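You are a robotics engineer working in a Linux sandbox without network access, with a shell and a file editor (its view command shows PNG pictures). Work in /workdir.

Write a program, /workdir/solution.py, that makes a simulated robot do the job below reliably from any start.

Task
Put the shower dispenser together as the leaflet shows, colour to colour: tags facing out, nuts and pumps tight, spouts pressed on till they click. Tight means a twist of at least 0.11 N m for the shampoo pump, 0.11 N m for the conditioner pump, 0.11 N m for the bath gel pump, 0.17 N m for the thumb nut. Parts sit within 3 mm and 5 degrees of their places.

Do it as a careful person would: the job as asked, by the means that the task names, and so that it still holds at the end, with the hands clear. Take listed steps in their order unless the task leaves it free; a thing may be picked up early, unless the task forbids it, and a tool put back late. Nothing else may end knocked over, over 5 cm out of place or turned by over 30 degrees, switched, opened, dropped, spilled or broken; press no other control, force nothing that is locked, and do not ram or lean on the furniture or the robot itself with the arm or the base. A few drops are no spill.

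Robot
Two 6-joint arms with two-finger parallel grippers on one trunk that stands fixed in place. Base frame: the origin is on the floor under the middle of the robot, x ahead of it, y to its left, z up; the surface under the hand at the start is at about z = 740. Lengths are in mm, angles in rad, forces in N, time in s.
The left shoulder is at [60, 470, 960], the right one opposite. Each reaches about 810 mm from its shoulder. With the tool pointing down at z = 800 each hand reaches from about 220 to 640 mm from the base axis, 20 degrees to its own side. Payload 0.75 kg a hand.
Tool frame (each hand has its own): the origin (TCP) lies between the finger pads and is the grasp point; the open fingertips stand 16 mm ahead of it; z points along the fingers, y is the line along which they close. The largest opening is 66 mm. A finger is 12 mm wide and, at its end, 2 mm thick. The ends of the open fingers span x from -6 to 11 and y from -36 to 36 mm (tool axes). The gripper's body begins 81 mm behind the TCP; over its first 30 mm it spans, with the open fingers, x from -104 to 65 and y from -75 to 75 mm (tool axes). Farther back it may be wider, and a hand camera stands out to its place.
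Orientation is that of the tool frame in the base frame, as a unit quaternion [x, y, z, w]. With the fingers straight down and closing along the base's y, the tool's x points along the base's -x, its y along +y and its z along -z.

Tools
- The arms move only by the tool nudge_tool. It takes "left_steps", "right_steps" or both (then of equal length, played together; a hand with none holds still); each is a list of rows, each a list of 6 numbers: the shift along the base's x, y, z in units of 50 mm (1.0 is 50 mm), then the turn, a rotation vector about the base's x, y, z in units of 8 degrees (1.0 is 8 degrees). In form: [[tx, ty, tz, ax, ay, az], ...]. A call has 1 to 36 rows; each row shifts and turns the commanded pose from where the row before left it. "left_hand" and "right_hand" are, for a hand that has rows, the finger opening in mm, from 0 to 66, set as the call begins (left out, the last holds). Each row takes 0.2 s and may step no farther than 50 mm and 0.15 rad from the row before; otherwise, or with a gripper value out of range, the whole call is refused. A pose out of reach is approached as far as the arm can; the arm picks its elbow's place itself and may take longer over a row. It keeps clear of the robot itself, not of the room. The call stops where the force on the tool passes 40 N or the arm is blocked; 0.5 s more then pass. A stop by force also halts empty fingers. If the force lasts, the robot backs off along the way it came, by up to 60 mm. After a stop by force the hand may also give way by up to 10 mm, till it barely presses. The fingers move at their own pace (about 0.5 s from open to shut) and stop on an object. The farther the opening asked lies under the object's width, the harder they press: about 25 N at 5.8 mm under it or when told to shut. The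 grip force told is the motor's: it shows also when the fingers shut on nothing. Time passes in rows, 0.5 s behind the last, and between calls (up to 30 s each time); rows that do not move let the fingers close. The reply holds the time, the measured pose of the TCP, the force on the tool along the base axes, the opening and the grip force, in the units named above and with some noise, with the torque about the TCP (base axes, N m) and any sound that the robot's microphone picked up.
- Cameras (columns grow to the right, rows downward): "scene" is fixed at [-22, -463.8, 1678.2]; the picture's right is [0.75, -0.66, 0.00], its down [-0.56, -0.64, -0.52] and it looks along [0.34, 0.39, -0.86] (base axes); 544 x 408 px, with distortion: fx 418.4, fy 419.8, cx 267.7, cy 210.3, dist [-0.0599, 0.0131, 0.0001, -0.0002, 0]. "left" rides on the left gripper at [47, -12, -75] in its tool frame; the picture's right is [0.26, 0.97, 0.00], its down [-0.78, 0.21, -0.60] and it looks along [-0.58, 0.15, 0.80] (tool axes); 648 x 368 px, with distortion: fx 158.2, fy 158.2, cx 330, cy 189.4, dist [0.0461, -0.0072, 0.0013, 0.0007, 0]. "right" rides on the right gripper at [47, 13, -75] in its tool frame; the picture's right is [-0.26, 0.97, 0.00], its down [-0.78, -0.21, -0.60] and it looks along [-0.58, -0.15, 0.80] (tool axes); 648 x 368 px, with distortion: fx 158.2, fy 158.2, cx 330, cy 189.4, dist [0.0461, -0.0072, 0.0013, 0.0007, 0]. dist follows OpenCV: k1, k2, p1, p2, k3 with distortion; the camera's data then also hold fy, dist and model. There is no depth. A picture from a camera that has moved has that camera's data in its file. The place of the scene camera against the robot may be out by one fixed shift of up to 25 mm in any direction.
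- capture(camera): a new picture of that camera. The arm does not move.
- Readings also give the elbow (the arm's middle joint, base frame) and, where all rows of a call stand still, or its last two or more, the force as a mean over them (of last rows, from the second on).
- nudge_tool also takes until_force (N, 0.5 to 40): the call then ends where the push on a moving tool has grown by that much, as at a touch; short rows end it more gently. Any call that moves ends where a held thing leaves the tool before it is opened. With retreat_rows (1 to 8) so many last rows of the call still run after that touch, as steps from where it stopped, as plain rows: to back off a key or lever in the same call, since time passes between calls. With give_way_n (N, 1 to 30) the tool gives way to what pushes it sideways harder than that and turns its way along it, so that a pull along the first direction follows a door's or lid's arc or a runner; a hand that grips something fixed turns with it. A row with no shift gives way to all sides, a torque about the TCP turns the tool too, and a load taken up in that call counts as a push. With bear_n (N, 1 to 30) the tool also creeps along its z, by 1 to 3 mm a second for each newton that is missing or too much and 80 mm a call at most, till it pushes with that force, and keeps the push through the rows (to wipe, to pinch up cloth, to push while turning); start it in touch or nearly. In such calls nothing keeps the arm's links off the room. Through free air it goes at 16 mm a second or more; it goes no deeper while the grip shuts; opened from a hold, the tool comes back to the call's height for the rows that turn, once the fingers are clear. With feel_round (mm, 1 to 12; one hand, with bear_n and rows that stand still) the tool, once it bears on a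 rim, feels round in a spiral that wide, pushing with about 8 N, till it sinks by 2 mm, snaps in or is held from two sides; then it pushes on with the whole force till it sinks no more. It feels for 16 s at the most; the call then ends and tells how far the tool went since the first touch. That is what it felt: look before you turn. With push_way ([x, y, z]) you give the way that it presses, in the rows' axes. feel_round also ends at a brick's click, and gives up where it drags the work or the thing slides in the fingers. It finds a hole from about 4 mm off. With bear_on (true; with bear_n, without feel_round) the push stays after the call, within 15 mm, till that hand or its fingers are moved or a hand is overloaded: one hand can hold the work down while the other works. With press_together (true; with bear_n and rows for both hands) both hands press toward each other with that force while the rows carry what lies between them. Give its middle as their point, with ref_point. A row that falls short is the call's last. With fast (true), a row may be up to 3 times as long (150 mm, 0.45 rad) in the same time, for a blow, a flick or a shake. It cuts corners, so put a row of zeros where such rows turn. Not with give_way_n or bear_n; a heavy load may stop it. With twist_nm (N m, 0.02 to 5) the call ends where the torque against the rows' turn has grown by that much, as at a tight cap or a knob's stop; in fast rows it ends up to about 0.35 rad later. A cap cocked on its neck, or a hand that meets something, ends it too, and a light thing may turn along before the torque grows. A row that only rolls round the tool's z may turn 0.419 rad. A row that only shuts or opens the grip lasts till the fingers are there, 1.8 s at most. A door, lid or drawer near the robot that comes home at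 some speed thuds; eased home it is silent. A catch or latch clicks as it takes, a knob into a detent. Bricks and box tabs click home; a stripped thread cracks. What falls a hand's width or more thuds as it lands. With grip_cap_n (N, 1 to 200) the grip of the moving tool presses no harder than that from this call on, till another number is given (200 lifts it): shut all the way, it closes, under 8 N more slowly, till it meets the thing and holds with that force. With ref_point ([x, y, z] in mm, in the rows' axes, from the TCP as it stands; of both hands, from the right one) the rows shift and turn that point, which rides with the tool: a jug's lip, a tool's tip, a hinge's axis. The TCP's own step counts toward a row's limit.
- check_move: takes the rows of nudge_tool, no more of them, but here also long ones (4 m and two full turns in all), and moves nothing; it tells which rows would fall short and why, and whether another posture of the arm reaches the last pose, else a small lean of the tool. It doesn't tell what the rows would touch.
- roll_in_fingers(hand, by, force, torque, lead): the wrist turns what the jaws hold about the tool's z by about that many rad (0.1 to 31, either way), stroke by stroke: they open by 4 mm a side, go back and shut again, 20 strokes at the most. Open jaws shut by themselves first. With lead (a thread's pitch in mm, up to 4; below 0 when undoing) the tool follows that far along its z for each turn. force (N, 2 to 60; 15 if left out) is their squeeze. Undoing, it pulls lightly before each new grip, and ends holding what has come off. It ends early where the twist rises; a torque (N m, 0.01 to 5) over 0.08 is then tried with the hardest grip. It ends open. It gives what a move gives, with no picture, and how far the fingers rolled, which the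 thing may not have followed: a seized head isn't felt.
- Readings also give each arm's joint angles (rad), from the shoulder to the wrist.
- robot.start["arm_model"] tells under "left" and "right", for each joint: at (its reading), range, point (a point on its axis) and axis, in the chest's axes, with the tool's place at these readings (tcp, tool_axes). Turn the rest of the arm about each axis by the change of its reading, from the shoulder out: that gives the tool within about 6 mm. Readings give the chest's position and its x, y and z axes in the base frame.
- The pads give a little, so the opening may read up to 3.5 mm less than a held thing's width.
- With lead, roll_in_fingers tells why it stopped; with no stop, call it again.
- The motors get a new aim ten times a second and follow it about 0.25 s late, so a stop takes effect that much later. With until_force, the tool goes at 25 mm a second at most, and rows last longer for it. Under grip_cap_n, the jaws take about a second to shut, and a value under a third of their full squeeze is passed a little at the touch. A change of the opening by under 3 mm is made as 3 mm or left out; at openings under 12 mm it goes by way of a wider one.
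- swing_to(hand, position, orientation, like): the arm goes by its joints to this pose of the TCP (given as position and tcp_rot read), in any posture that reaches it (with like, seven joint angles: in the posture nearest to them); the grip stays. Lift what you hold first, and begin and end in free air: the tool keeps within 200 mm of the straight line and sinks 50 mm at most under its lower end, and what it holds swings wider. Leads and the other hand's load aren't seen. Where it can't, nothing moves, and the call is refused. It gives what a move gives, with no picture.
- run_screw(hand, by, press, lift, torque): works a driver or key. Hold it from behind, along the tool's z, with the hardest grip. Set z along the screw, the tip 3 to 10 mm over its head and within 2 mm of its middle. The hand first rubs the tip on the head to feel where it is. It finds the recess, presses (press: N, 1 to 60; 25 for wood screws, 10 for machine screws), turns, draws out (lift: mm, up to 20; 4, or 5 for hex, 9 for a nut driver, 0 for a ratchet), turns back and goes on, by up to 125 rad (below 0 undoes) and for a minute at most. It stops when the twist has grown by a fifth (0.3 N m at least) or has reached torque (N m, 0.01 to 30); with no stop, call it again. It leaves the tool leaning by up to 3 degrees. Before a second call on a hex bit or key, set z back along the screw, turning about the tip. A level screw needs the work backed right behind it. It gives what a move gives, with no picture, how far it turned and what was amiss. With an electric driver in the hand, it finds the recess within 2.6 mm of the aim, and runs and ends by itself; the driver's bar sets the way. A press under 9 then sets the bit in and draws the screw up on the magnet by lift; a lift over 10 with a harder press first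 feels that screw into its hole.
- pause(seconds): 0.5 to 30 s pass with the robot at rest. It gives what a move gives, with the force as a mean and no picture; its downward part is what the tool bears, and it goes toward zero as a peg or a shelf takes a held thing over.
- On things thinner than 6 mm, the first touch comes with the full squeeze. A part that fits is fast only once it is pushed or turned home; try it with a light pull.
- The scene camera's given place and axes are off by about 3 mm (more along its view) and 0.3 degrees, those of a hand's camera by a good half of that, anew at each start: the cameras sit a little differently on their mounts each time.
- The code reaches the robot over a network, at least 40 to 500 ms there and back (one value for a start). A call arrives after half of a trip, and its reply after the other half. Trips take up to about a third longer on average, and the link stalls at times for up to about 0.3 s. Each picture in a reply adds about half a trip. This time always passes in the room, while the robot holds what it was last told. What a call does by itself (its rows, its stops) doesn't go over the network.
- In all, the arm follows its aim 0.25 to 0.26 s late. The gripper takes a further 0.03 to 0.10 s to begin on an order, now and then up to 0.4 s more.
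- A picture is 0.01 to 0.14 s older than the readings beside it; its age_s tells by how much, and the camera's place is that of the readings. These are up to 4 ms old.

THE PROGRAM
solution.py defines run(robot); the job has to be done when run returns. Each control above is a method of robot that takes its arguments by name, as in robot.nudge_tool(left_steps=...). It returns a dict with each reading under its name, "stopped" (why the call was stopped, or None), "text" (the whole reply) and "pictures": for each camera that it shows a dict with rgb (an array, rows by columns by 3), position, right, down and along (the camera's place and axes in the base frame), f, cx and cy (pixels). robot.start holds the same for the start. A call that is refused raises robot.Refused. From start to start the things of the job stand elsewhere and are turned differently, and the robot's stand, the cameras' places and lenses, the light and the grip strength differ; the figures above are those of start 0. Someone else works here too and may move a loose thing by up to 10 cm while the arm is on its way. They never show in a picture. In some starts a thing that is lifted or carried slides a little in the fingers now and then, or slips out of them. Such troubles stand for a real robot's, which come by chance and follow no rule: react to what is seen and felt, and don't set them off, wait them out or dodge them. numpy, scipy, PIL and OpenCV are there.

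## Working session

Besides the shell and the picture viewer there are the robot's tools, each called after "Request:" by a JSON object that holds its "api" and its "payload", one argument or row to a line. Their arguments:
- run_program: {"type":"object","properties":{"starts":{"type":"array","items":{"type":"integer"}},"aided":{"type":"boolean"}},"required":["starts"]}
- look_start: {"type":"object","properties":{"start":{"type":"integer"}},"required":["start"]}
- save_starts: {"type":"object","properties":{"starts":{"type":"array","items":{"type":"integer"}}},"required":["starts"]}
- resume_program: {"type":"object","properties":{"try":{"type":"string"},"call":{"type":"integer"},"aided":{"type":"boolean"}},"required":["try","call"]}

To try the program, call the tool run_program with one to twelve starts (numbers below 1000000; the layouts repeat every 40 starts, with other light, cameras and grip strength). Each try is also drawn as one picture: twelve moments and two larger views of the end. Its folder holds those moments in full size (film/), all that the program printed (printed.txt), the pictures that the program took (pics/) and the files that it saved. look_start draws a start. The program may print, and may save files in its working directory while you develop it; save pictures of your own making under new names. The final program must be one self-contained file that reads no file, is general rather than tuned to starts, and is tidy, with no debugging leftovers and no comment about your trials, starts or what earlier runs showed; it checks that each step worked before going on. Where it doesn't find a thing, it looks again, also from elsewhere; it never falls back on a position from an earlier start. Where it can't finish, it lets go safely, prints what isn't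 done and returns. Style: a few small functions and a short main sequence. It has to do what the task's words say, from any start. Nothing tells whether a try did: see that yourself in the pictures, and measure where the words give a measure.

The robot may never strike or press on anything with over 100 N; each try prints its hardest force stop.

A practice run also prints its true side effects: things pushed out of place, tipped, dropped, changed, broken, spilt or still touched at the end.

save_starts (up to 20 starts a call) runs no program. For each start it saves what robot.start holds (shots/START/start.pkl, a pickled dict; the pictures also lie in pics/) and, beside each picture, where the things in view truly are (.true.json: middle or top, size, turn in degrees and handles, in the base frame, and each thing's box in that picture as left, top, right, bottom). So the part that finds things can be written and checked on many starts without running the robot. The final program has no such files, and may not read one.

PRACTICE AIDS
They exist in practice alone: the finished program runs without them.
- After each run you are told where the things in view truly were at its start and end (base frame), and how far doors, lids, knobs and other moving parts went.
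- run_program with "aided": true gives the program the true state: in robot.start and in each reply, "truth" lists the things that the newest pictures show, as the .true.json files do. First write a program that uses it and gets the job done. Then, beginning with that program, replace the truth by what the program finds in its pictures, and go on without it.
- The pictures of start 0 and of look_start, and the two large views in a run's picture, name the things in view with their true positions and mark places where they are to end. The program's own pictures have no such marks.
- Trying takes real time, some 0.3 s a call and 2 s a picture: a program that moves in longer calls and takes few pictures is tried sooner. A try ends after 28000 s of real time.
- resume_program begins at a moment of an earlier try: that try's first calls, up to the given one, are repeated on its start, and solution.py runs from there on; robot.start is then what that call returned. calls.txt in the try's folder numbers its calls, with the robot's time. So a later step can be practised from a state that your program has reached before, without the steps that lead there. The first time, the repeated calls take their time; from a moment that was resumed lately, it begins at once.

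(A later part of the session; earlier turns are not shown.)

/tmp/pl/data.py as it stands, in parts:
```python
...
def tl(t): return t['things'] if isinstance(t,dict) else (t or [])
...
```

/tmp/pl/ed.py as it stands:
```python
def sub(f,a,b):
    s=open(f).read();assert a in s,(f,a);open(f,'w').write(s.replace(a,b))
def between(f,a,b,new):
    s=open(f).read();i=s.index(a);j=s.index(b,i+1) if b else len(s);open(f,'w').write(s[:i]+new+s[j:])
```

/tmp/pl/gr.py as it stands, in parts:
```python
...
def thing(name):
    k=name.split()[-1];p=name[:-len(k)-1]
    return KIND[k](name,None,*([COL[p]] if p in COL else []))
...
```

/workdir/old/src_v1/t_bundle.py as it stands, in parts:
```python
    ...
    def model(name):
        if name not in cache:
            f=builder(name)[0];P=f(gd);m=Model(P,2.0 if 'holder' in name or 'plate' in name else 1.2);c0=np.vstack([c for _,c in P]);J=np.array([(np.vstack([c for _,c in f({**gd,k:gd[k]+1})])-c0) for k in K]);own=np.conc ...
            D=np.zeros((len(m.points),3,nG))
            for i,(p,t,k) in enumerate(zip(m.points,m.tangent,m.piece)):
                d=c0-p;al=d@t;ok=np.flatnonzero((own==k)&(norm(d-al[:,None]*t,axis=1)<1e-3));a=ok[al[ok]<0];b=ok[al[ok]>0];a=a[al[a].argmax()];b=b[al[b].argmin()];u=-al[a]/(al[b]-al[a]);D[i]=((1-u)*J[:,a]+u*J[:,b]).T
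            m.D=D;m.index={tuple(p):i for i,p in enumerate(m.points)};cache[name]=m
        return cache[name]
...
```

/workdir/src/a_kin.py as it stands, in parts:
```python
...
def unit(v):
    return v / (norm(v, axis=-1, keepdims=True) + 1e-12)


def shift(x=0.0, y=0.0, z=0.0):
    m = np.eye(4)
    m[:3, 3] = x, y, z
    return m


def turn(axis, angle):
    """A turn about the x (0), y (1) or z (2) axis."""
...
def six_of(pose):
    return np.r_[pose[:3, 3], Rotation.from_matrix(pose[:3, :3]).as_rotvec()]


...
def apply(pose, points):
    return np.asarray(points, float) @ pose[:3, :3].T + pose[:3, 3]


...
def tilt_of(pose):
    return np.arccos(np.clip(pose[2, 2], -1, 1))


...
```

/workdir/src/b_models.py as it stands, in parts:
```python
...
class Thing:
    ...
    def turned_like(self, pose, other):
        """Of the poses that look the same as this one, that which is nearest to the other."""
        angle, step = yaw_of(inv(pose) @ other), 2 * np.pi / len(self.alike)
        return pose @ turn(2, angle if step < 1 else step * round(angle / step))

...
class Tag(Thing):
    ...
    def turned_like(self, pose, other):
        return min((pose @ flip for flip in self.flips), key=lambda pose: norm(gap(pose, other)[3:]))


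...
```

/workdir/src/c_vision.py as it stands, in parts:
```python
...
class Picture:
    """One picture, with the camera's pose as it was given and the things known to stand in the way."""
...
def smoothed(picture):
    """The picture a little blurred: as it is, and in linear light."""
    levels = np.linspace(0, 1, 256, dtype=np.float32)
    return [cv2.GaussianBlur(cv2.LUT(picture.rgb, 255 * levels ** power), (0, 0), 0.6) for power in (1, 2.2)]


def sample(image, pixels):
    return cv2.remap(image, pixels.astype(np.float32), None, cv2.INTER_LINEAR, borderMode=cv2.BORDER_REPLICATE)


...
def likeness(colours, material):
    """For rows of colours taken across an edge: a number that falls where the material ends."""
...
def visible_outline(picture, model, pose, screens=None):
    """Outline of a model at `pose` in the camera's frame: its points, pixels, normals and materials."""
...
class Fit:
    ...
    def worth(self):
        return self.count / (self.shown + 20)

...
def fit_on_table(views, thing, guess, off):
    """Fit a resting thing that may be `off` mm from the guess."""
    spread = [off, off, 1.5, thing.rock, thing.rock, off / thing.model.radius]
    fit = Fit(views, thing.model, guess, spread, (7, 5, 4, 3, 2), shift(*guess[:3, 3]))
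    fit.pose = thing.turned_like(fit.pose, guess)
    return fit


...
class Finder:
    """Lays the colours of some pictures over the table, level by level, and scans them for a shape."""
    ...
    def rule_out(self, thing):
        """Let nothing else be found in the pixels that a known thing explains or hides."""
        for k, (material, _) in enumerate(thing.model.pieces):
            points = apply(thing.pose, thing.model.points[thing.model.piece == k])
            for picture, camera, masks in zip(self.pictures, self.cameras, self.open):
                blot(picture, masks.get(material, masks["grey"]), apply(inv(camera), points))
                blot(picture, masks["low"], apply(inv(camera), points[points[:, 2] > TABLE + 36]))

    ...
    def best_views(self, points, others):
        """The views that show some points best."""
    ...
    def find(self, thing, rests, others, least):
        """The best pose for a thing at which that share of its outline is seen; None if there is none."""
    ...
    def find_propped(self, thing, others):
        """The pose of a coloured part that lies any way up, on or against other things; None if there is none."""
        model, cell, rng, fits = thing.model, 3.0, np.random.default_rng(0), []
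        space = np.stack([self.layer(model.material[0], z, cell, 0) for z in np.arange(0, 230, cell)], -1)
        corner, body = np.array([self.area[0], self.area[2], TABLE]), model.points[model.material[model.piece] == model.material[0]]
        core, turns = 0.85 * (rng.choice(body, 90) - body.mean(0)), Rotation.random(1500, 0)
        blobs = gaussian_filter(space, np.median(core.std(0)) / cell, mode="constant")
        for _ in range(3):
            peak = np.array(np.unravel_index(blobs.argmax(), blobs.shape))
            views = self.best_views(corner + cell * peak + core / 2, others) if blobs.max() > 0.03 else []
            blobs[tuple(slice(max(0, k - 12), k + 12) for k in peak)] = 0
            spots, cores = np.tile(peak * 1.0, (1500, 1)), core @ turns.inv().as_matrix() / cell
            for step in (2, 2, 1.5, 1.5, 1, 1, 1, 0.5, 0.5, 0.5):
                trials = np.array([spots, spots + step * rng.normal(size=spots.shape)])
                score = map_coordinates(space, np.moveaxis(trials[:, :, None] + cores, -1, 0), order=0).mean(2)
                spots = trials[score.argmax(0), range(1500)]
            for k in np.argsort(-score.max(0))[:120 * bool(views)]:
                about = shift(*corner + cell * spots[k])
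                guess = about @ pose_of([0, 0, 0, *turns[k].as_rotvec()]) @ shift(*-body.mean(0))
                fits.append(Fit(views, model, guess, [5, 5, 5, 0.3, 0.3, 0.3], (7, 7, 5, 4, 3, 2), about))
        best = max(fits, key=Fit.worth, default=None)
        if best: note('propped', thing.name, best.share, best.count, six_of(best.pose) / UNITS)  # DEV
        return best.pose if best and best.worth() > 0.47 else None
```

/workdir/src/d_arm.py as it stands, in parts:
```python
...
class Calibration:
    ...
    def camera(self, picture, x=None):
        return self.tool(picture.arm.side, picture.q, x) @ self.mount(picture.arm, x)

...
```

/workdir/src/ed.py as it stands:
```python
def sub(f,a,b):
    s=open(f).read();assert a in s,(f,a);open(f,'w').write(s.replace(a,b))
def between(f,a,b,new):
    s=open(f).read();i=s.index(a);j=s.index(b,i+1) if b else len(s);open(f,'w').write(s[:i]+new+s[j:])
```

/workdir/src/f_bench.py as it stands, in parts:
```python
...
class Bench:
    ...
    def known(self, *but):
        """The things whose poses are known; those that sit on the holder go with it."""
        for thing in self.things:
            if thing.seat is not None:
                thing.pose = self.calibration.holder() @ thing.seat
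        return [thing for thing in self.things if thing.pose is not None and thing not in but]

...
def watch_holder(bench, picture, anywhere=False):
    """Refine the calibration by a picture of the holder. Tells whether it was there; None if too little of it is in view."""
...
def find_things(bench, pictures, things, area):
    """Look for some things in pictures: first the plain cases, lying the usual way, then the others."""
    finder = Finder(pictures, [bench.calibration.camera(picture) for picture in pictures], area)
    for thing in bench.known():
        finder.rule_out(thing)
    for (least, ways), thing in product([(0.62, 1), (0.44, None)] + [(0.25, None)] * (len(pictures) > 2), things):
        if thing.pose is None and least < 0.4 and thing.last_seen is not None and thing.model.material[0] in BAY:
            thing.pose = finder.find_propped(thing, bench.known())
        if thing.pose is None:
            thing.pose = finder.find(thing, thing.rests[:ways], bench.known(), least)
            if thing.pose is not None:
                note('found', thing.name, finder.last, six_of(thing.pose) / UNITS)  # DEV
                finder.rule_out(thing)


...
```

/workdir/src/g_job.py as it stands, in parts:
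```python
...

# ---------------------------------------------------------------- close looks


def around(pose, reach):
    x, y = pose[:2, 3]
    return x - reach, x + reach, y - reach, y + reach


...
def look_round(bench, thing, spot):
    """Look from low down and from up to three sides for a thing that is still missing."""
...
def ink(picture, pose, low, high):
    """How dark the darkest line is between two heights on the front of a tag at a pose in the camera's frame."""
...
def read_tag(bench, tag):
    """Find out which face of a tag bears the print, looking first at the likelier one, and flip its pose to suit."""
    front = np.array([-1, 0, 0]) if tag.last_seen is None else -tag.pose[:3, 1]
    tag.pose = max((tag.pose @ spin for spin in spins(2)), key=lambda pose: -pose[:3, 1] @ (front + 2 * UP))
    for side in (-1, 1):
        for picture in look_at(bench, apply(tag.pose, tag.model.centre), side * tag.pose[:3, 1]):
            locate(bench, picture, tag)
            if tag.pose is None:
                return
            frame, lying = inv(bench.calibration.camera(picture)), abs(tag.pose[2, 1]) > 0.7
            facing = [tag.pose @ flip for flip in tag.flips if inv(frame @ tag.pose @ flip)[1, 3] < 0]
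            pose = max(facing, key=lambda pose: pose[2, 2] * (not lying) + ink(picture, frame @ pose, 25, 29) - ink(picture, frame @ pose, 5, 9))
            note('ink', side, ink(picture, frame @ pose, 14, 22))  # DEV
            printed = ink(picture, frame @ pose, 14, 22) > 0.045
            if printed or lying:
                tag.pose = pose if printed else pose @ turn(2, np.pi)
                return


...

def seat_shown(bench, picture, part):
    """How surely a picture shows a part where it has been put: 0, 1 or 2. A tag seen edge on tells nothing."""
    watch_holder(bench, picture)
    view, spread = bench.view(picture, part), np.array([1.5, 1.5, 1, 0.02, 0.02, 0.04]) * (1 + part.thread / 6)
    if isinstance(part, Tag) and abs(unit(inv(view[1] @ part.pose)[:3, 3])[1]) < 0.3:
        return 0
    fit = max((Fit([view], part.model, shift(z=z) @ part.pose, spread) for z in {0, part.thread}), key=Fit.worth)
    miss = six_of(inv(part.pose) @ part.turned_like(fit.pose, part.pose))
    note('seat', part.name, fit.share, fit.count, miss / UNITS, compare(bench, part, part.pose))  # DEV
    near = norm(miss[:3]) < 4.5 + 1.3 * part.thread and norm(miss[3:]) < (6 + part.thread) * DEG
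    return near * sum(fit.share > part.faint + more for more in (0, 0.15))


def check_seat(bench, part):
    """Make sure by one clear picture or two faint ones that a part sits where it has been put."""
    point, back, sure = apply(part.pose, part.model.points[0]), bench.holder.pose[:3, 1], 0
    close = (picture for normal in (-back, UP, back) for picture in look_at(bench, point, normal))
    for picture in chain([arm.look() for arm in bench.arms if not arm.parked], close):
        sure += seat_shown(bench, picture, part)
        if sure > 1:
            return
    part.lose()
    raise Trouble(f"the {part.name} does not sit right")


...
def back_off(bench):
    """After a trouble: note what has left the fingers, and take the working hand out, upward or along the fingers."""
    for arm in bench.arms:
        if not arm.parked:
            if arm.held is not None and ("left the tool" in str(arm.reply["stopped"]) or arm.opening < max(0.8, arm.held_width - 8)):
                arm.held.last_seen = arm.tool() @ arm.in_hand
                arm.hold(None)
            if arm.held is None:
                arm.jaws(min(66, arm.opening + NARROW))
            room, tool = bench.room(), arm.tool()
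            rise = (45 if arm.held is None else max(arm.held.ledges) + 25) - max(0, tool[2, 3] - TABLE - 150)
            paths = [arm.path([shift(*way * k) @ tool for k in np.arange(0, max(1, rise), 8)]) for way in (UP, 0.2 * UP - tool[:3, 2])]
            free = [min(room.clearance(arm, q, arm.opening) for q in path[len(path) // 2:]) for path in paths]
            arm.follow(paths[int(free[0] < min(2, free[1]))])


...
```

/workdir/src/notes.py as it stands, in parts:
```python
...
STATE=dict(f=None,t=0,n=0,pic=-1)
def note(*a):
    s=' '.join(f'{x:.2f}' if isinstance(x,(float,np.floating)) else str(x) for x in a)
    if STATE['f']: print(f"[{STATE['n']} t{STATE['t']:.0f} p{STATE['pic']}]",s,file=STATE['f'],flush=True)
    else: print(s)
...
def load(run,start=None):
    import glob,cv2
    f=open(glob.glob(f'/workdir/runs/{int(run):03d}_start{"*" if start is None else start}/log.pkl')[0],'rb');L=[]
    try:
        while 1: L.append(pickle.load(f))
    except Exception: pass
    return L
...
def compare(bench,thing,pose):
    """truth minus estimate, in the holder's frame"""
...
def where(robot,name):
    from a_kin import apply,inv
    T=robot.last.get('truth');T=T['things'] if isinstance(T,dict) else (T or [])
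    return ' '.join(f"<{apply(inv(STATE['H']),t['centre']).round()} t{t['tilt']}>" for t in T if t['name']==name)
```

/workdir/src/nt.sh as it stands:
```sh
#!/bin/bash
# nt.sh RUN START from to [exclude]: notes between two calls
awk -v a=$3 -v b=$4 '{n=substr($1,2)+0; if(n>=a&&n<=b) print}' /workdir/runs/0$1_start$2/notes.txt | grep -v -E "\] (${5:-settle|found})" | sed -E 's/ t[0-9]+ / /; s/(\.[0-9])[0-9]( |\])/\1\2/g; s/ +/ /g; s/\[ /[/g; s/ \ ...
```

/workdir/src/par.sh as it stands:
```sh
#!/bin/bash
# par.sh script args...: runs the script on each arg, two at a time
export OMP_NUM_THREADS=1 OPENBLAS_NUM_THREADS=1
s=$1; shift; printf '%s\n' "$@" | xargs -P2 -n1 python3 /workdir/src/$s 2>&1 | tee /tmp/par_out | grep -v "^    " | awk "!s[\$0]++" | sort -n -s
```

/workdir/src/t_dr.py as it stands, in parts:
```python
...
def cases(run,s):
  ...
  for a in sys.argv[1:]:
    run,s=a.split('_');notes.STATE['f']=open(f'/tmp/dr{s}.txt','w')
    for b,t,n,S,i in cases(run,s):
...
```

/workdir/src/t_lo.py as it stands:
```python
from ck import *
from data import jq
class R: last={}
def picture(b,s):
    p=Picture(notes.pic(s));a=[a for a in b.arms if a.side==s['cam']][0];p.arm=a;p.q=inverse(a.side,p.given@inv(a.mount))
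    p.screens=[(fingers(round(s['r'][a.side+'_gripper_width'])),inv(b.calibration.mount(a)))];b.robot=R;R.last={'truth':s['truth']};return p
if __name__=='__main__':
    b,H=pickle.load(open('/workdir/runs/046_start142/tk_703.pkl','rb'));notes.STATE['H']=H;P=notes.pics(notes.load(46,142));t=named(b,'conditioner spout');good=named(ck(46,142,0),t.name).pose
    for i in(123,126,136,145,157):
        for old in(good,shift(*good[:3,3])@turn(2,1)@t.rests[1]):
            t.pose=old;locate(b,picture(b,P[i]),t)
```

```bash
cd /workdir/src; cat > t_ts4.py <<'E'
from t_lo import *
D=pickle.load(open('/workdir/dev/tagseats2.pkl','rb'))
T={n:Tag(n,None,c) for c,n in PRODUCT.items()}
def filled(picture,model,pose,screens,d):
    _,uv,normal,material=visible_outline(picture,model,pose,screens)
    if len(uv)<20: return 0
    colours=sample(smoothed(picture)[0],uv[:,None]+normal[:,None]*[[-d],[d]])
    inside,outside=(likeness(colours,material[0])*colours.sum(-1)).T
    return np.mean((inside>0.4*np.percentile(inside,80))&(inside>1.6*outside+10))
o=[]
for key,name,rgb,S,pose,screens,tr,share in D:
    p=Picture(notes.pic(S));eye=unit(inv(pose)[:3,3]);t=T[name[:-4]]
    f=[max(filled(p,t.model,pose@shift(y=y),screens,d) for y in ys) for d,ys in((2,[0]),(2.5,[0]),(1.5,[-1,0,1]))]
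    bad=not tr.endswith('tilt 0')
    o.append((f[0],f"{key} {name[:4]} {eye[1]:.2f} {share} {np.array(f)} {tr[5:] if bad else ''}",bad))
for k,(_,s,bad) in enumerate(sorted(o)):
    if bad or k<30: print(s)
E
python3 t_ts4.py | sed -E 's/ +/ /g; s/\. / /g'
```

```text
50_154_35 sham -0.54 0.02 [0.12 0.19 0.08] [ 1.5 10.4 -4 ] yaw 0 tilt 47
46_110_47 bath 0.26 0.18 [0.12 0.13 0.11] [ 4.5 -4.1 0 ] yaw -15 tilt 10
50_154_37 sham 0.57 0.21 [0.19 0.21 0.21] [ 1.5 10.4 -4 ] yaw 0 tilt 47
46_110_50 bath 0.41 0.39 [0.28 0.34 0.24] [ 4.5 -4.1 0 ] yaw -15 tilt 10
46_110_48 bath -0.60 0.00 [0.33 0.4 0.25] [ 4.5 -4.1 0 ] yaw -15 tilt 10
50_154_36 sham -0.02 0.35 [0.35 0.33 0.33] [ 1.5 10.4 -4 ] yaw 0 tilt 47
46_110_49 bath -0.37 0.23 [0.4 0.44 0.33] [ 4.5 -4.1 0 ] yaw -15 tilt 10
46_114_51 bath 0.04 0.46 [0.49 0.49 0.47] [ 4.1 12.2 -4 ] yaw 0 tilt 47
50_154_34 sham 0.02 0.52 [0.49 0.51 0.49] [ 1.5 10.4 -4 ] yaw 0 tilt 47
50_154_103 sham 0.05 0.92 [0.5 0.73 0.86] [ 0.7 -0.5 7 ] yaw 1 tilt 18
46_147_53 sham 0.13 0.44 [0.56 0.57 0.52] 
53_129_74 sham 0.37 1.00 [0.57 0.82 0.94] [-0.5 -0.5 0 ] yaw -180 tilt 180
46_115_47 bath 0.21 0.93 [0.59 0.62 0.6 ] 
46_116_36 cond 0.07 0.62 [0.62 0.97 0.97] 
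45_106_44 sham -0.08 0.61 [0.63 0.97 0.91] 
46_117_38 cond 0.08 0.74 [0.63 0.68 0.96] 
45_93_34 sham 0.07 0.66 [0.64 0.64 0.67] 
50_158_39 cond 0.12 0.86 [0.65 0.65 0.7 ] 
45_107_51 sham 0.09 0.54 [0.65 0.84 0.67] 
45_91_55 sham -0.09 0.72 [0.65 0.71 0.8 ] 
50_120_45 sham -0.09 0.63 [0.65 0.65 0.76] 
45_91_43 bath -0.09 0.71 [0.68 0.94 1 ] 
46_117_44 sham -0.07 0.76 [0.68 0.87 0.97] 
45_108_30 bath -0.08 0.70 [0.69 0.82 1 ] 
45_41_44 bath 0.09 0.82 [0.7 0.99 0.95] 
45_107_39 bath -0.08 0.99 [0.71 0.83 1 ] 
50_124_41 cond -0.13 0.82 [0.72 0.83 0.96] 
50_158_52 bath -0.09 0.75 [0.73 0.86 0.89] [-0.2 -1 6 ] yaw 0 tilt 18
50_189_54 sham 0.06 0.68 [0.74 0.97 0.97] 
53_128_102 sham -0.53 0.47 [0.75 1 0.88] 
53_129_73 sham -0.47 0.16 [0.93 0.98 0.9 ] [-0.5 -0.5 0 ] yaw -180 tilt 180
53_128_82 cond -0.63 0.41 [0.98 0.98 0.98] [0.2 0 0 ] yaw 1 tilt 4
53_126_70 bath -0.63 0.55 [1 1 1.] [-0.5 -0.7 0 ] yaw -180 tilt 6
53_128_81 cond -0.62 0.53 [1 1 1.] [0.2 0 0 ] yaw 1 tilt 4
```

```bash
cd /workdir/src; cat > e.py <<'E'
from ed import *
between('g_job.py','def seat_shown','def check_seat','''def tag_shown(tag, picture, frame, screens):
    """Whether a view, not edge on, shows a tag's colour ending where it should, and print on its front alone."""
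    pose = frame @ tag.pose
    side, (_, uv, normal, material) = unit(inv(pose)[:3, 3])[1], visible_outline(picture, tag.model, pose, screens)
    if abs(side) < 0.3 or len(uv) < 20:
        return False
    colours = sample(smoothed(picture)[0], uv[:, None] + normal[:, None] * [[-2.5], [2.5]])
    inside, outside = (likeness(colours, material[0]) * colours.sum(-1)).T
    ends = (inside > 0.4 * np.percentile(inside, 80)) & (inside > 1.6 * outside + 10)
    printed = ink(picture, pose @ turn(2, np.pi * (side > 0)), 14, 22) > INK
    note('seat', tag.name, ends.mean(), len(ends), side, printed)  # DEV
    return ends.mean() > 0.7 and printed == (side < 0)


def seat_shown(bench, picture, part):
    """How surely a picture shows a part where it has been put: 0, 1 or 2."""
    watch_holder(bench, picture)
    view, spread = bench.view(picture, part), np.array([1.5, 1.5, 1, 0.02, 0.02, 0.04]) * (1 + part.thread / 6)
    if isinstance(part, Tag):
        return 2 * tag_shown(part, *view)
    fit = max((Fit([view], part.model, shift(z=z) @ part.pose, spread) for z in {0, part.thread}), key=Fit.worth)
    miss = six_of(inv(part.pose) @ part.turned_like(fit.pose, part.pose))
    note('seat', part.name, fit.share, fit.count, miss / UNITS, compare(bench, part, part.pose))  # DEV
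    near = norm(miss[:3]) < 4.5 + 1.3 * part.thread and norm(miss[3:]) < (6 + part.thread) * DEG
    return near * sum(fit.share > part.faint + more for more in (0, 0.15))


''')
sub('g_job.py','printed = ink(picture, frame @ pose, 14, 22) > 0.045','printed = ink(picture, frame @ pose, 14, 22) > INK')
sub('g_job.py','close looks\n\n\n','close looks\n\nINK = 0.045\n\n\n')
sub('g_job.py','''    for arm in bench.arms:
        if arm.held not in (None, part):
''','''    for other in chain(*bench.steps):
        if other.pose is None and other.last_seen is not None and other not in (part, *(arm.held for arm in bench.arms)):
            look_round(bench, other, other.last_seen)
    for arm in bench.arms:
        if arm.held not in (None, part):
''')
E
python3 e.py; cat > t_dr2.py <<'E'
# plain against propped fits for dropped parts
from t_dr import *
for a in sys.argv[1:]:
    run,s=a.split('_');notes.STATE['f']=open(f'/tmp/dr{s}.txt','w')
    for b,t,n,S,i in cases(run,s):
        pics=[picture(b,x) for x in S];R.last={'truth':[x for p in S for x in tl(p['truth'])]};t0=time.time()
        F=Finder(pics,[b.calibration.camera(p) for p in pics],around(t.last_seen,170))
        for o in b.known(): F.rule_out(o)
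        out=f'{s} {n} p{i} {t.name[0]}{t.name.split()[-1]}'
        for pose in (F.find(t,t.rests,b.known(),0.25),F.find_propped(t,b.known())):
            if pose is None: out+=' | none';continue
            f=fit_on_table(F.best_views(apply(pose,t.model.points),b.known()),t,pose,1)
            c=compare(b,t,pose);out+=f' | {f.share:.2f} {f.count} {c[5:c.index("]")+1] if c else ""} {tilt_of(pose)/DEG:.0f}'
        print(re.sub(r'\.\d?(?=[ \]])','',re.sub(' +',' ',out)),'| true',notes.where(R,t.name).split('>')[0],flush=True)
E
time ./par.sh t_dr2.py 53_125 53_126 53_127 53_128 53_129 53_130 50_154 50_182 50_122 45_106 45_107 45_41 | sed -E 's/ +/ /g'
```

```text
41 157 p46 srefill | 0.92 487 [ 0 -4 -1] 90 | 0.93 493 [-0 -4 -1] 90 | true <[557. 3. 23.] t90
106 180 p52 crefill | none | 0.34 79 [-3 6 6] 71 | true <[ 25. -42. 65.] t71
107 704 p112 spump | none | 0.69 149 [ -3 -10 2] 50 | true <[-53. 46. 163.] t51
122 430 p84 spump | none | none | true <[-74. 4. 108.] t6
125 97 p37 ctag | 0.94 115 [1 0 0] 90 | 0.85 105 [ 1 3 -2] 93 | true <[-180. -6. 2.] t90
125 182 p56 stag | 1.00 130 [2 1 2] 90 | 0.98 143 [ 1 1 -1] 97 | true <[-215. -7. 5.] t80
125 206 p62 crefill | 0.50 209 [2 1 4] 90 | 0.29 116 [ 17 -0 -12] 74 | true <[-177. 15. 29.] t90
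125 277 p75 bspout | none | none | true <[461. 68. 10.] t0
125 293 p77 brefill | 0.73 288 [-9 -6 -0] 90 | 0.80 306 [-9 -6 -0] 91 | true <[-459. 178. 23.] t90
125 633 p161 cpump | 0.88 260 [ 1 -5 -0] 83 | 0.85 256 [ 1 -5 -0] 83 | true <[488. 3. 11.] t83
125 718 p192 bpump | none | none | true <[338. 261. 11.] t83
125 1619 p468 sspout | 0.81 127 [1 2 1] 90 | 0.84 126 [1 2 1] 89 | true <[189. -46. 9.] t86
126 66 p27 cpump | 0.98 218 [ 88 123 -1] 79 | 0.99 217 [ 87 122 1] 77 | true <[ 94. -58. 11.] t82
126 110 p32 btag | 0.37 48 [ 0 -2 -3 ] 1 | 0.81 87 [-0 -2 1] 144 | true <[ 65. -36. 21.] t46
126 259 p82 stag | 1.00 148 [ 2 -5 0] 92 | 1.00 154 [ 1 -4 -2] 97 | true <[-300. -83. 2.] t90
126 856 p188 bpump | 0.84 464 [ 1 -2 -1] 83 | 0.85 473 [ 1 -2 -1] 83 | true <[232. 78. 11.] t83
126 1014 p211 sspout | 0.93 120 [1 0 1] 90 | 0.91 114 [1 0 0] 90 | true <[-37. 163. 9.] t86
126 1150 p238 bspout | 0.65 113 [-1 1 0] 0 | 0.64 112 [-2 1 -1] 9 | true <[264. 215. 10.] t0
127 100 p33 spump | none | none | true <[109. 109. 11.] t83
127 149 p44 ctag | 0.94 129 [ 0 -2 0] 91 | 0.93 166 [ 0 -2 -0] 96 | true <[-137. -20. 10.] t90
127 240 p71 stag | 0.95 174 [ 0 -1 1] 0 | 0.96 172 [ 0 -0 0] 179 | true <[-121. -32. 30.] t0
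127 284 p81 brefill | 0.60 307 [3 4 5] 90 | 0.84 441 [ 0 4 -0] 91 | true <[-519. 4. 29.] t90
128 83 p30 btag | none | 0.80 105 [-0 0 1] 6 | true <[ 46. -18. 45.] t0
128 201 p70 ctag | 0.74 226 [-1 1 -1] 89 | 0.85 258 [-1 1 -3] 94 | true <[-219. -19. 2.] t90
128 282 p86 stag | 0.84 120 [-1 -3 0] 0 | 0.95 128 [-1 -3 -2] 175 | true <[-272. 46. 17.] t0
128 344 p94 stag | 0.95 151 [-4 -4 -2 ] 0 | 0.94 144 [-4 -4 -1] 179 | true <[-319. 187. 17.] t0
128 1541 p430 sspout | 0.75 201 [1 0 1] 0 | 0.74 203 [1 0 2] 1 | true <[-116. -174. 10.] t0
128 1620 p444 bspout | 0.75 159 [-0 0 -0] 0 | 0.74 156 [-0 0 -0] 1 | true <[197. -14. 10.] t0
129 97 p33 stag | 0.97 93 [ 0 -2 3] 90 | 0.99 105 [ 0 -2 0] 102 | true <[349. 45. 6.] t78
129 684 p140 bpump | none | 0.54 74 [ -29 -101 -54] 52 | true <[ 49. -276. 11.] t83
130 67 p28 btag | 0.88 110 [ 0 0 -0] 90 | 0.89 121 [ 1 1 -3] 96 | true <[-261. 65. 2.] t90
130 205 p68 stag | 0.98 122 [ 1 2 -1] 0 | 0.98 115 [ 1 2 -2] 2 | true <[-393. 38. 17.] t0
130 251 p80 brefill | 0.25 68 [30 8 54] 90 | 0.76 278 [ 2 -0 1] 33 | true <[53. 25. 86.] t33
154 112 p38 stag | 0.38 18 [ 2 -4 11] 90 | 0.84 66 [-1 -3 -1] 62 | true <[-74. -36. 21.] t47
182 163 p56 stag | none | 0.58 78 [ -53 29 -103] 87 | true <[-287. -58. 5.] t85
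real	5m43.267s
user	10m29.030s
sys	0m1.902s
```

```bash
cd /workdir/src; cat > e.py <<'E'
from ed import *
sub('f_bench.py','''product([(0.62, 1), (0.44, None)] + [(0.25, None)] * (len(pictures) > 2), things):
        if thing.pose is None and least < 0.4 and thing.last_seen''','''product([(0.62, 1), (0.7, None), (0.44, None), (0.25, None)][:4 if len(pictures) > 2 else 2], things):
        if thing.pose is None and least == 0.44 and thing.last_seen''')
sub('c_vision.py','best.worth() > 0.47 else','best.worth() > 0.57 else')
E
python3 e.py; python3 sm.py 53 | cut -c1-140; ./nt.sh 53 129 97 275 "settle|learn|edges|sink"
```

```text
#125/5 t2973 n1749 stirs 7 stag! ctag(0,-1,0;0,6) Rnut! H(1,-9;-1)
     conditioner tag: [97 t148 p36] chaos: left the tool
     shampoo tag: [182 t291 p55] chaos: left the tool
     shampoo tag: [206 t329 p61] chaos: left the tool
     shampoo tag: [209 t333 p61]  in row 9 (left hand): the force on the tool passed its limit at 49 N (the readings are from after the stop
     shampoo tag: [213 t338 p62] no hand can move the shampoo tag
     shampoo tag: [254 t409 p70]  in row 2 (left hand): the force on the tool passed its limit at 40 N (the readings are from after the stop
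     shampoo tag: [258 t414 p71] no hand can move the shampoo tag
     bath gel refill: [277 t462 p74] chaos: left the tool
     bath gel refill: [293 t486 p76] chaos: left the tool
     thumb nut: [434 t706 p105] chaos: left the tool
     thumb nut: [633 t1091 p160] chaos: left the tool
     thumb nut: [718 t1234 p191] chaos: left the tool
     thumb nut: [919 t1563 p272] the thumb nut is not to be seen
     thumb nut: [1070 t1813 p326] the thumb nut is not to be seen
     thumb nut: [1216 t2052 p380] the thumb nut is not to be seen
     thumb nut: [1367 t2291 p434] the thumb nut is not to be seen
     bath gel pump: [1518 t2580 p454] the bath gel pump does not go in
     bath gel pump: [1533 t2602 p456] the bath gel pump does not go in
     shampoo spout: [1615 t2738 p467] the right arm finds no clear way
     shampoo spout: [1619 t2747 p467] chaos: left the tool
     shampoo spout: [1650 t2805 p472]  in row 4 (right hand): the force on the tool passed its limit at 46 N (the readings are from after th
     >> GIVEN UP shampoo tag
GIVEN UP thumb nut
#126/6 t2383 n1186 stirs 13 stag! btag(0,1,0;-180,0) sspout! Rnut(2,-0,23;0,179) H(-88,-94;-21)
     holder: [66 t120 p26] chaos: left the tool
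     bath gel tag: [110 t197 p31] chaos: left the tool
     bath gel tag: [143 t274 p46] the bath gel tag does not stay where it is seen
     bath gel tag: [175 t343 p61] the bath gel tag does not stay where it is seen
     shampoo tag: [259 t491 p81] chaos: left the tool
     shampoo tag: [303 t562 p90] the fingers did not shut as they should
     shampoo tag: [315 t583 p92] the fingers did not shut as they should
     shampoo tag: [328 t604 p94] the fingers did not shut as they should
     shampoo tag: [337 t622 p96] the fingers did not shut as they should
     shampoo tag: [359 t668 p104] the fingers did not shut as they should
     lock plate: [456 t831 p121] chaos: left the tool
     thumb nut: [556 t1016 p135] the thumb nut is not between the fingers
     thumb nut: [594 t1092 p140] chaos: left the tool
     thumb nut: [609 t1114 p144]  in row 6 (right hand): the held thing left the tool
     thumb nut: [635 t1206 p154] the thumb nut does not stay where it is seen
     thumb nut: [650 t1248 p156] the fingers did not shut as they should
     thumb nut: [678 t1379 p165] the thumb nut does not stay where it is seen
     thumb nut: [745 t1555 p176] the thumb nut does not go in
     bath gel pump: [856 t1774 p187] chaos: left the tool
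     shampoo spout: [1014 t2062 p210] chaos: left the tool
     shampoo spout: [1022 t2075 p213] no hand can move the shampoo spout
     shampoo spout: [1055 t2147 p217] the fingers did not shut as they should
     shampoo spout: [1060 t2158 p218] no hand can move the shampoo spout
     shampoo spout: [1086 t2207 p224] no hand can move the shampoo spout
     shampoo spout: [1094 t2222 p227] no hand can move the shampoo spout
     bath gel spout: [1150 t2324 p237] chaos: left the tool
     >> GIVEN UP shampoo tag
GIVEN UP thumb nut
GIVEN UP shampoo spout
#127/7 t754 n386 stirs 6 13 missing H(-42,-3;-12)
     holder: [68 t144 p27] chaos: left the tool
     holder: [100 t213 p32] chaos: left the tool
     conditioner tag: [149 t293 p43] chaos: left the tool
     conditioner tag: [157 t303 p46] no hand can move the conditioner tag
     conditioner tag: [191 t379 p53] no hand can move the conditioner tag
     conditioner tag: [199 t392 p56] no hand can move the conditioner tag
     conditioner tag: [207 t406 p59] no hand can move the conditioner tag
     conditioner tag: [215 t419 p62] no hand can move the conditioner tag
     shampoo tag: [240 t461 p70] chaos: left the tool
     bath gel refill: [284 t524 p80] chaos: left the tool
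     bath gel refill: [315 t588 p92] the fingers did not shut as they should
     bath gel refill: [350 t663 p98] the bath gel refill does not go in
     bath gel refill: [370 t722 p99] the bath gel refill does not go in
     bath gel refill: [374 t733 p99]  in row 5 (right hand): the force on the tool passed its limit at 40 N (the readings are from after the
     bath gel refill: [378 t741 p99]  in row 6 (right hand): the force on the tool passed its limit at 40 N (the readings are from after the
     >> GIVEN UP conditioner tag
GIVEN UP bath gel refill
Stopped: the right arm was stopped: stop
#128/8 t3035 n1661 stirs 29 Rnut! H(3,4;-1)
     bath gel tag: [83 t150 p29] chaos: left the tool
     bath gel tag: [112 t219 p41] the bath gel tag does not stay where it is seen
     bath gel tag: [149 t317 p57] the bath gel tag does not stay where it is seen
     conditioner tag: [201 t423 p69] chaos: left the tool
     conditioner tag: [248 t519 p78] the conditioner tag does not go in
     shampoo tag: [282 t564 p85] chaos: left the tool
     shampoo tag: [320 t650 p92] the shampoo tag does not go in
     shampoo tag: [342 t707 p93] the shampoo tag does not go in
     shampoo tag: [344 t715 p93]  in row 21 (left hand): the held thing left the tool
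     thumb nut: [579 t1139 p133] chaos: left the tool
     thumb nut: [730 t1402 p187] the thumb nut is not to be seen
     thumb nut: [873 t1640 p241] the thumb nut is not to be seen
     thumb nut: [1021 t1890 p295] the thumb nut is not to be seen
     thumb nut: [1168 t2138 p349] the thumb nut is not to be seen
     thumb nut: [1316 t2384 p403] the thumb nut is not to be seen
     shampoo spout: [1537 t2810 p429] the right arm finds no clear way
     shampoo spout: [1541 t2822 p429] chaos: left the tool
     bath gel spout: [1620 t2960 p443] chaos: left the tool
     >> GIVEN UP thumb nut
#129/9 t1802 n963 stirs 13 stag(-1,-1,0;-180,180) bpump! bspout! H(-116,-5;11)
     shampoo tag: [97 t160 p32] chaos: left the tool
     shampoo tag: [105 t171 p35] no hand can move the shampoo tag
     shampoo tag: [183 t330 p47]  in row 2 (left hand): the force on the tool passed its limit at 41 N (the readings are from after the stop
     shampoo tag: [187 t335 p48] no hand can move the shampoo tag
     shampoo tag: [195 t347 p51] no hand can move the shampoo tag
     bath gel refill: [392 t703 p101] the fingers did not shut as they should
     lock plate: [434 t764 p108] chaos: left the tool
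     thumb nut: [480 t837 p117] chaos: left the tool
     thumb nut: [564 t1010 p128]  in row 13 (left hand): the held thing left the tool
     bath gel pump: [684 t1218 p139] chaos: left the tool
     bath gel pump: [704 t1280 p146] no hand can move the bath gel pump
     bath gel pump: [735 t1338 p149]  in row 5 (right hand): the held thing left the tool
     bath gel pump: [739 t1348 p150] no hand can move the bath gel pump
     bath gel pump: [742 t1361 p150]  in row 29 (right hand): the force on the tool passed its limit at 49 N (the readings are from after th
     bath gel pump: [746 t1370 p151] no hand can move the bath gel pump
     conditioner pump: [751 t1386 p152] the holder is not where it was
     >> GIVEN UP bath gel pump
#130/10 t885 n417 stirs 20 12 missing
     bath gel tag: [67 t124 p27] chaos: left the tool
     shampoo tag: [205 t368 p67] chaos: left the tool
     bath gel refill: [251 t441 p79] chaos: left the tool
     bath gel refill: [262 t464 p82]  in row 5 (right hand): the force on the tool passed its limit at 40 N (the readings are from after the
     bath gel refill: [331 t648 p100] the bath gel refill does not go in
     bath gel refill: [351 t706 p101] the bath gel refill does not go in
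     bath gel refill: [389 t807 p105] the bath gel refill does not go in
     bath gel refill: [409 t866 p106] the bath gel refill does not go in
     >> GIVEN UP bath gel refill
Stopped: the bath gel refill does not go in. Not done: shampoo re
[97 p32] CHAOS shampoo tag 7 41 [396.9 377.2 1065.7]
[97 p32] TROUBLE chaos: left the tool
[103 p34] found shampoo tag [0.4 1.] [437.8 382.7 742.1 71.2 -65.9 -65.9]
[105 p35] locate shampoo tag 1.0 61 [-1.4 -0.5 0.6 0.0 0.3 0.6] TRUE [0.5 -3.6 3.1] yaw 180 tilt 78
[105 p35] ink -1 0.01
[105 p35] TROUBLE no hand can move the shampoo tag
[107 p35] remoteness 24.4 19.64
[107 p35] chose thumb nut right 6.1 24 [435. -455. 746.5] 0.0 0
[110 p36] locate thumb nut 0.8 64 [1.1 -0.4 0.1 -0.0 0.0 0.] TRUE [-0.4 0.4 -1.1] yaw 153 tilt 0
[114 p36] grasp 24 23.6 33.5 [0.1 0.9 0.4 0. 0.1 -0.1]
[116 p37] in hand thumb nut [0.2 0.4 0.4 0. -0.1 -0.]
[119 p37] set down [-0.8 -0.5 -0.9 -0.1 0.0 -0.1]
[121 p37] drag holder left [-116.5 53. 68.4] [-34.2 5.9 0. 0. 0. -11.8]
[131 p38] grasp 4 3.8 33.4 [0.5 -0.3 0.4 -0.1 0.1 0.0]
[132 p38] pull [-0.4 0.1 0.] [-3.3 1.3 0.7 0.4 0.3 -0.5]
[133 p38] pull [-0.5 0.2 0.] [-1.5 1.0 0.9 0.4 0.2 -0.]
[134 p38] pull [-0.5 0.4 0.] [0.3 1.5 0.8 0.2 0.4 0.5]
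[135 p38] pull [-0.4 0.6 0.] [0.9 1.5 0.6 0.4 0.5 0.7]
[136 p38] pull [-0.4 0.8 0.] [-0.4 1.5 0.6 0.4 0.4 0.5]
[141 p39] sight holder 0.9 936 [412.4 31.3 740.8 0.3 -0.3 72.6]
[141 p39] remoteness 13.9 11.69
[141 p39] drag holder right [-129.7 3.5 43.8] [-15.2 5.2 0. 0. 0. -6.1]
[148 p40] grasp 13 12.6 32.7 [-0.3 -0.7 -0.2 0.1 -0.1 0.0]
[149 p40] pull [-1.0 0.3 0.] [-8.3 2.6 -0.4 -0.2 0.6 1.3]
[150 p40] pull [-1.6 0.5 0.] [-4.9 2.2 -0.3 -0.0 0.4 0.8]
[151 p40] pull [-1.8 0.5 0.] [-1.7 -0.0 -0.4 0.0 0.1 0.3]
[156 p41] sight holder 0.9 1020 [397.9 36.3 740.1 0.4 0.1 66.3]
[156 p41] remoteness 7.7 14.84
[156 p41] chose bath gel spout right 6.3 24 [409.2 -235.7 746.5] 8.0 0
[158 p42] locate bath gel spout 0.7 80 [-0.4 -0.3 0.7 0.0 -0.0 0.5] TRUE [0.2 -0.5 -0.3] yaw 1 tilt 0
[162 p42] grasp 24 22.4 33.1 [0.1 0.5 0.9 -0.1 0.2 0.3]
[164 p43] in hand bath gel spout [-2.0 -0.1 1.8 -0.1 -4.2 -1.5]
[167 p43] set down [1.2 -0.2 -1.0 -0.0 -0. -0.0]
[174 p45] found shampoo tag [0.7 1.] [404.8 380.0 742.1 66.5 73.3 72.8]
[176 p46] locate shampoo tag 1.0 60 [-1.6 -0.7 0.2 0.1 0.0 -0.2] TRUE [0.5 0.4 3.6] yaw 0 tilt 78
[176 p46] ink -1 0.01
[176 p46] chose shampoo tag left 17.1 50 [505. 0. 746.5] 56.0 0
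[178 p47] locate shampoo tag 0.9 83 [1.1 0.1 0.5 0.1 0.0 0.3] TRUE [-0.2 1.4 3.1] yaw -180 tilt 78
[183 p47] STOPPED stopped in row 2 (left hand): the force on the tool passed its limit at 41 N (the readings are from after the stop)
[183 p47] TROUBLE the left arm was stopped: stopped in row 2 (left hand): the force on the tool passed its limit at 41 N (the readings are from after 
[187 p48] locate shampoo tag 0.9 63 [-1.5 -0.2 0.2 0.2 0.1 -0.3] TRUE [0.7 0.1 2.9] yaw 0 tilt 78
[187 p48] ink -1 0.02
[187 p48] TROUBLE no hand can move the shampoo tag
[189 p48] remoteness 7.7 13.43
[193 p50] found shampoo tag [0.7 1.] [404.9 380.1 742.2 66.8 72.9 72.6]
[195 p51] locate shampoo tag 1.0 61 [-1.5 -1.1 0.2 0.1 0.0 0.2] TRUE [0.8 0.6 3.5] yaw 0 tilt 78
[195 p51] ink -1 0.01
[195 p51] TROUBLE no hand can move the shampoo tag
[197 p51] remoteness 7.7 13.43
[201 p53] found shampoo tag [0.7 0.9] [404.6 380.1 742.0 66.7 73.0 72.4]
[203 p54] locate shampoo tag 1.0 61 [-1.0 -1.0 0.4 0.0 -0.0 0.2] TRUE [0.6 0.9 3.5] yaw 0 tilt 78
[203 p54] ink -1 0.00
[203 p54] chose shampoo tag left 17.2 50 [505. 0. 746.5] 56.0 0
[205 p55] locate shampoo tag 0.9 84 [0.8 0.1 0.4 0.1 0.0 0.4] TRUE [-0. 1.5 3.1] yaw -180 tilt 78
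[209 p55] grasp 50 48.8 32.7 [-0.5 0.0 1.9 0.2 0.2 -0.2]
[211 p56] in hand shampoo tag [0.6 -0.2 0.0 0.0 7.9 0.6]
[214 p56] set down [3.0 -6.3 16.9 -0.3 -0.9 -0.5]
[219 p57] locate shampoo tag 0.6 64 [5.8 -3.6 -0.2 -1.6 -0.1 -179.6] TRUE [3. 6.9 -16.9] yaw -0 tilt 180
[219 p57] ink -1 -0.02
[221 p58] locate shampoo tag 0.7 81 [-15.1 6.5 -1.4 -0.4 -4.6 -0.5] TRUE [3.5 -10.9 -15.5] yaw -180 tilt 180
[221 p58] ink 1 0.00
[221 p58] chose shampoo tag left 3.7 5 [410.9 -51. 748.] 40.0 0
[224 p59] locate shampoo tag 0.8 56 [11.0 -2.8 -0.0 3.2 -0.2 -179.5] TRUE [1.3 1.4 -15.4] yaw -0 tilt 180
[226 p60] locate shampoo tag 0.7 80 [3.4 9.1 -0.5 -0.2 0.6 -0.1] TRUE [-8.5 1. -14.9] yaw 180 tilt 180
[226 p60] ink -1 -0.02
[228 p61] locate shampoo tag 0.7 87 [-14.4 -8.8 -1.0 4.2 0.7 -178.5] TRUE [6.2 -9.9 -13.8] yaw -2 tilt 180
[228 p61] ink 1 0.00
[228 p61] chose shampoo tag left 3.9 5 [410.9 -51. 748.] 40.0 0
[230 p62] locate shampoo tag 0.8 68 [11.3 -1.0 -0.1 -5.1 0.4 179.1] TRUE [1.6 1.9 -13.7] yaw -1 tilt 180
[232 p63] locate shampoo tag 0.8 80 [2.6 9.0 -0.4 -0.2 0.1 -0.6] TRUE [-7.9 0.7 -13.2] yaw 180 tilt 180
[232 p63] ink -1 0.00
[234 p64] locate shampoo tag 0.7 80 [-12.7 -7.9 -1.2 3.7 0.0 -178.8] TRUE [5.8 -8.5 -12.] yaw -1 tilt 180
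[234 p64] ink 1 0.00
[234 p64] chose shampoo tag left 4.8 5 [410.9 -51. 748.] 32.0 0
[236 p65] locate shampoo tag 0.9 121 [7.2 4.4 -8.3 -1.1 2.6 -0.3] TRUE [-1.9 -3.1 -3.7] yaw 179 tilt 180
[238 p66] locate shampoo tag 0.9 78 [3.3 0.5 0.0 -0.1 0.1 -1.0] TRUE [-3.7 -0.3 -3.7] yaw -180 tilt 180
[238 p66] ink -1 -0.02
[240 p67] locate shampoo tag 1.0 106 [-3.9 -4.7 -1.0 0.3 0.2 1.4] TRUE [2.3 -1.9 -2.6] yaw 179 tilt 180
[240 p67] ink 1 0.01
[240 p67] chose shampoo tag left 5.0 5 [410.9 -51. 748.] 40.0 0
[242 p68] locate shampoo tag 0.9 89 [1.6 -0.0 -0.3 0.0 3.4 -1.4] TRUE [1.3 0.6 -2.3] yaw -180 tilt 180
[248 p68] grasp 5 3.4 33.2 [1.4 -0.4 0.1 -0.0 0.5 0.2]
[250 p69] in hand shampoo tag [-0.2 -0.2 0.0 0.0 -0.1 -0.5]
[252 p70] in hand shampoo tag [0. -0. 0. -0. -0. -0.]
[252 p70] hover TRUE [-0.7 -0.1 -2.6] yaw 180 tilt 179
[262 p71] in hand shampoo tag [0.0 -0.1 0.0 0.0 -0.1 -0.3]
[262 p71] passed 0.9 TRUE [0.2 0.3 -1.5] yaw 180 tilt 179
[264 p71] placed TRUE [-0.5 -0.5 0.] yaw -180 tilt 180
[268 p73] seat shampoo tag 0.1 8 [-0.0 -0.0 0. 0.0 -0.0 0.0] TRUE [-0.5 -0.5 0.] yaw -180 tilt 180
[270 p74] seat shampoo tag 1.0 78 [-0.4 -0.5 0.0 0.4 -0.0 -0.2] TRUE [-0.5 -0.5 0.] yaw -180 tilt 180
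[270 p74] ===== conditioner tag real 381
[273 p75] locate conditioner tag 1.0 65 [3.1 -2.5 0.5 -0.1 0.3 0.3] TRUE [1.6 -2. -0.7] yaw -1 tilt 7
[273 p75] ink -1 0.33
[273 p75] chose conditioner tag left 3.3 5 [442.8 16.4 748.] 24.0 0
[275 p76] locate conditioner tag 0.9 54 [1.3 1.9 -0.0 -0.1 0.1 -0.5] TRUE [-0.8 -1.6 -0.7] yaw -0 tilt 7
```

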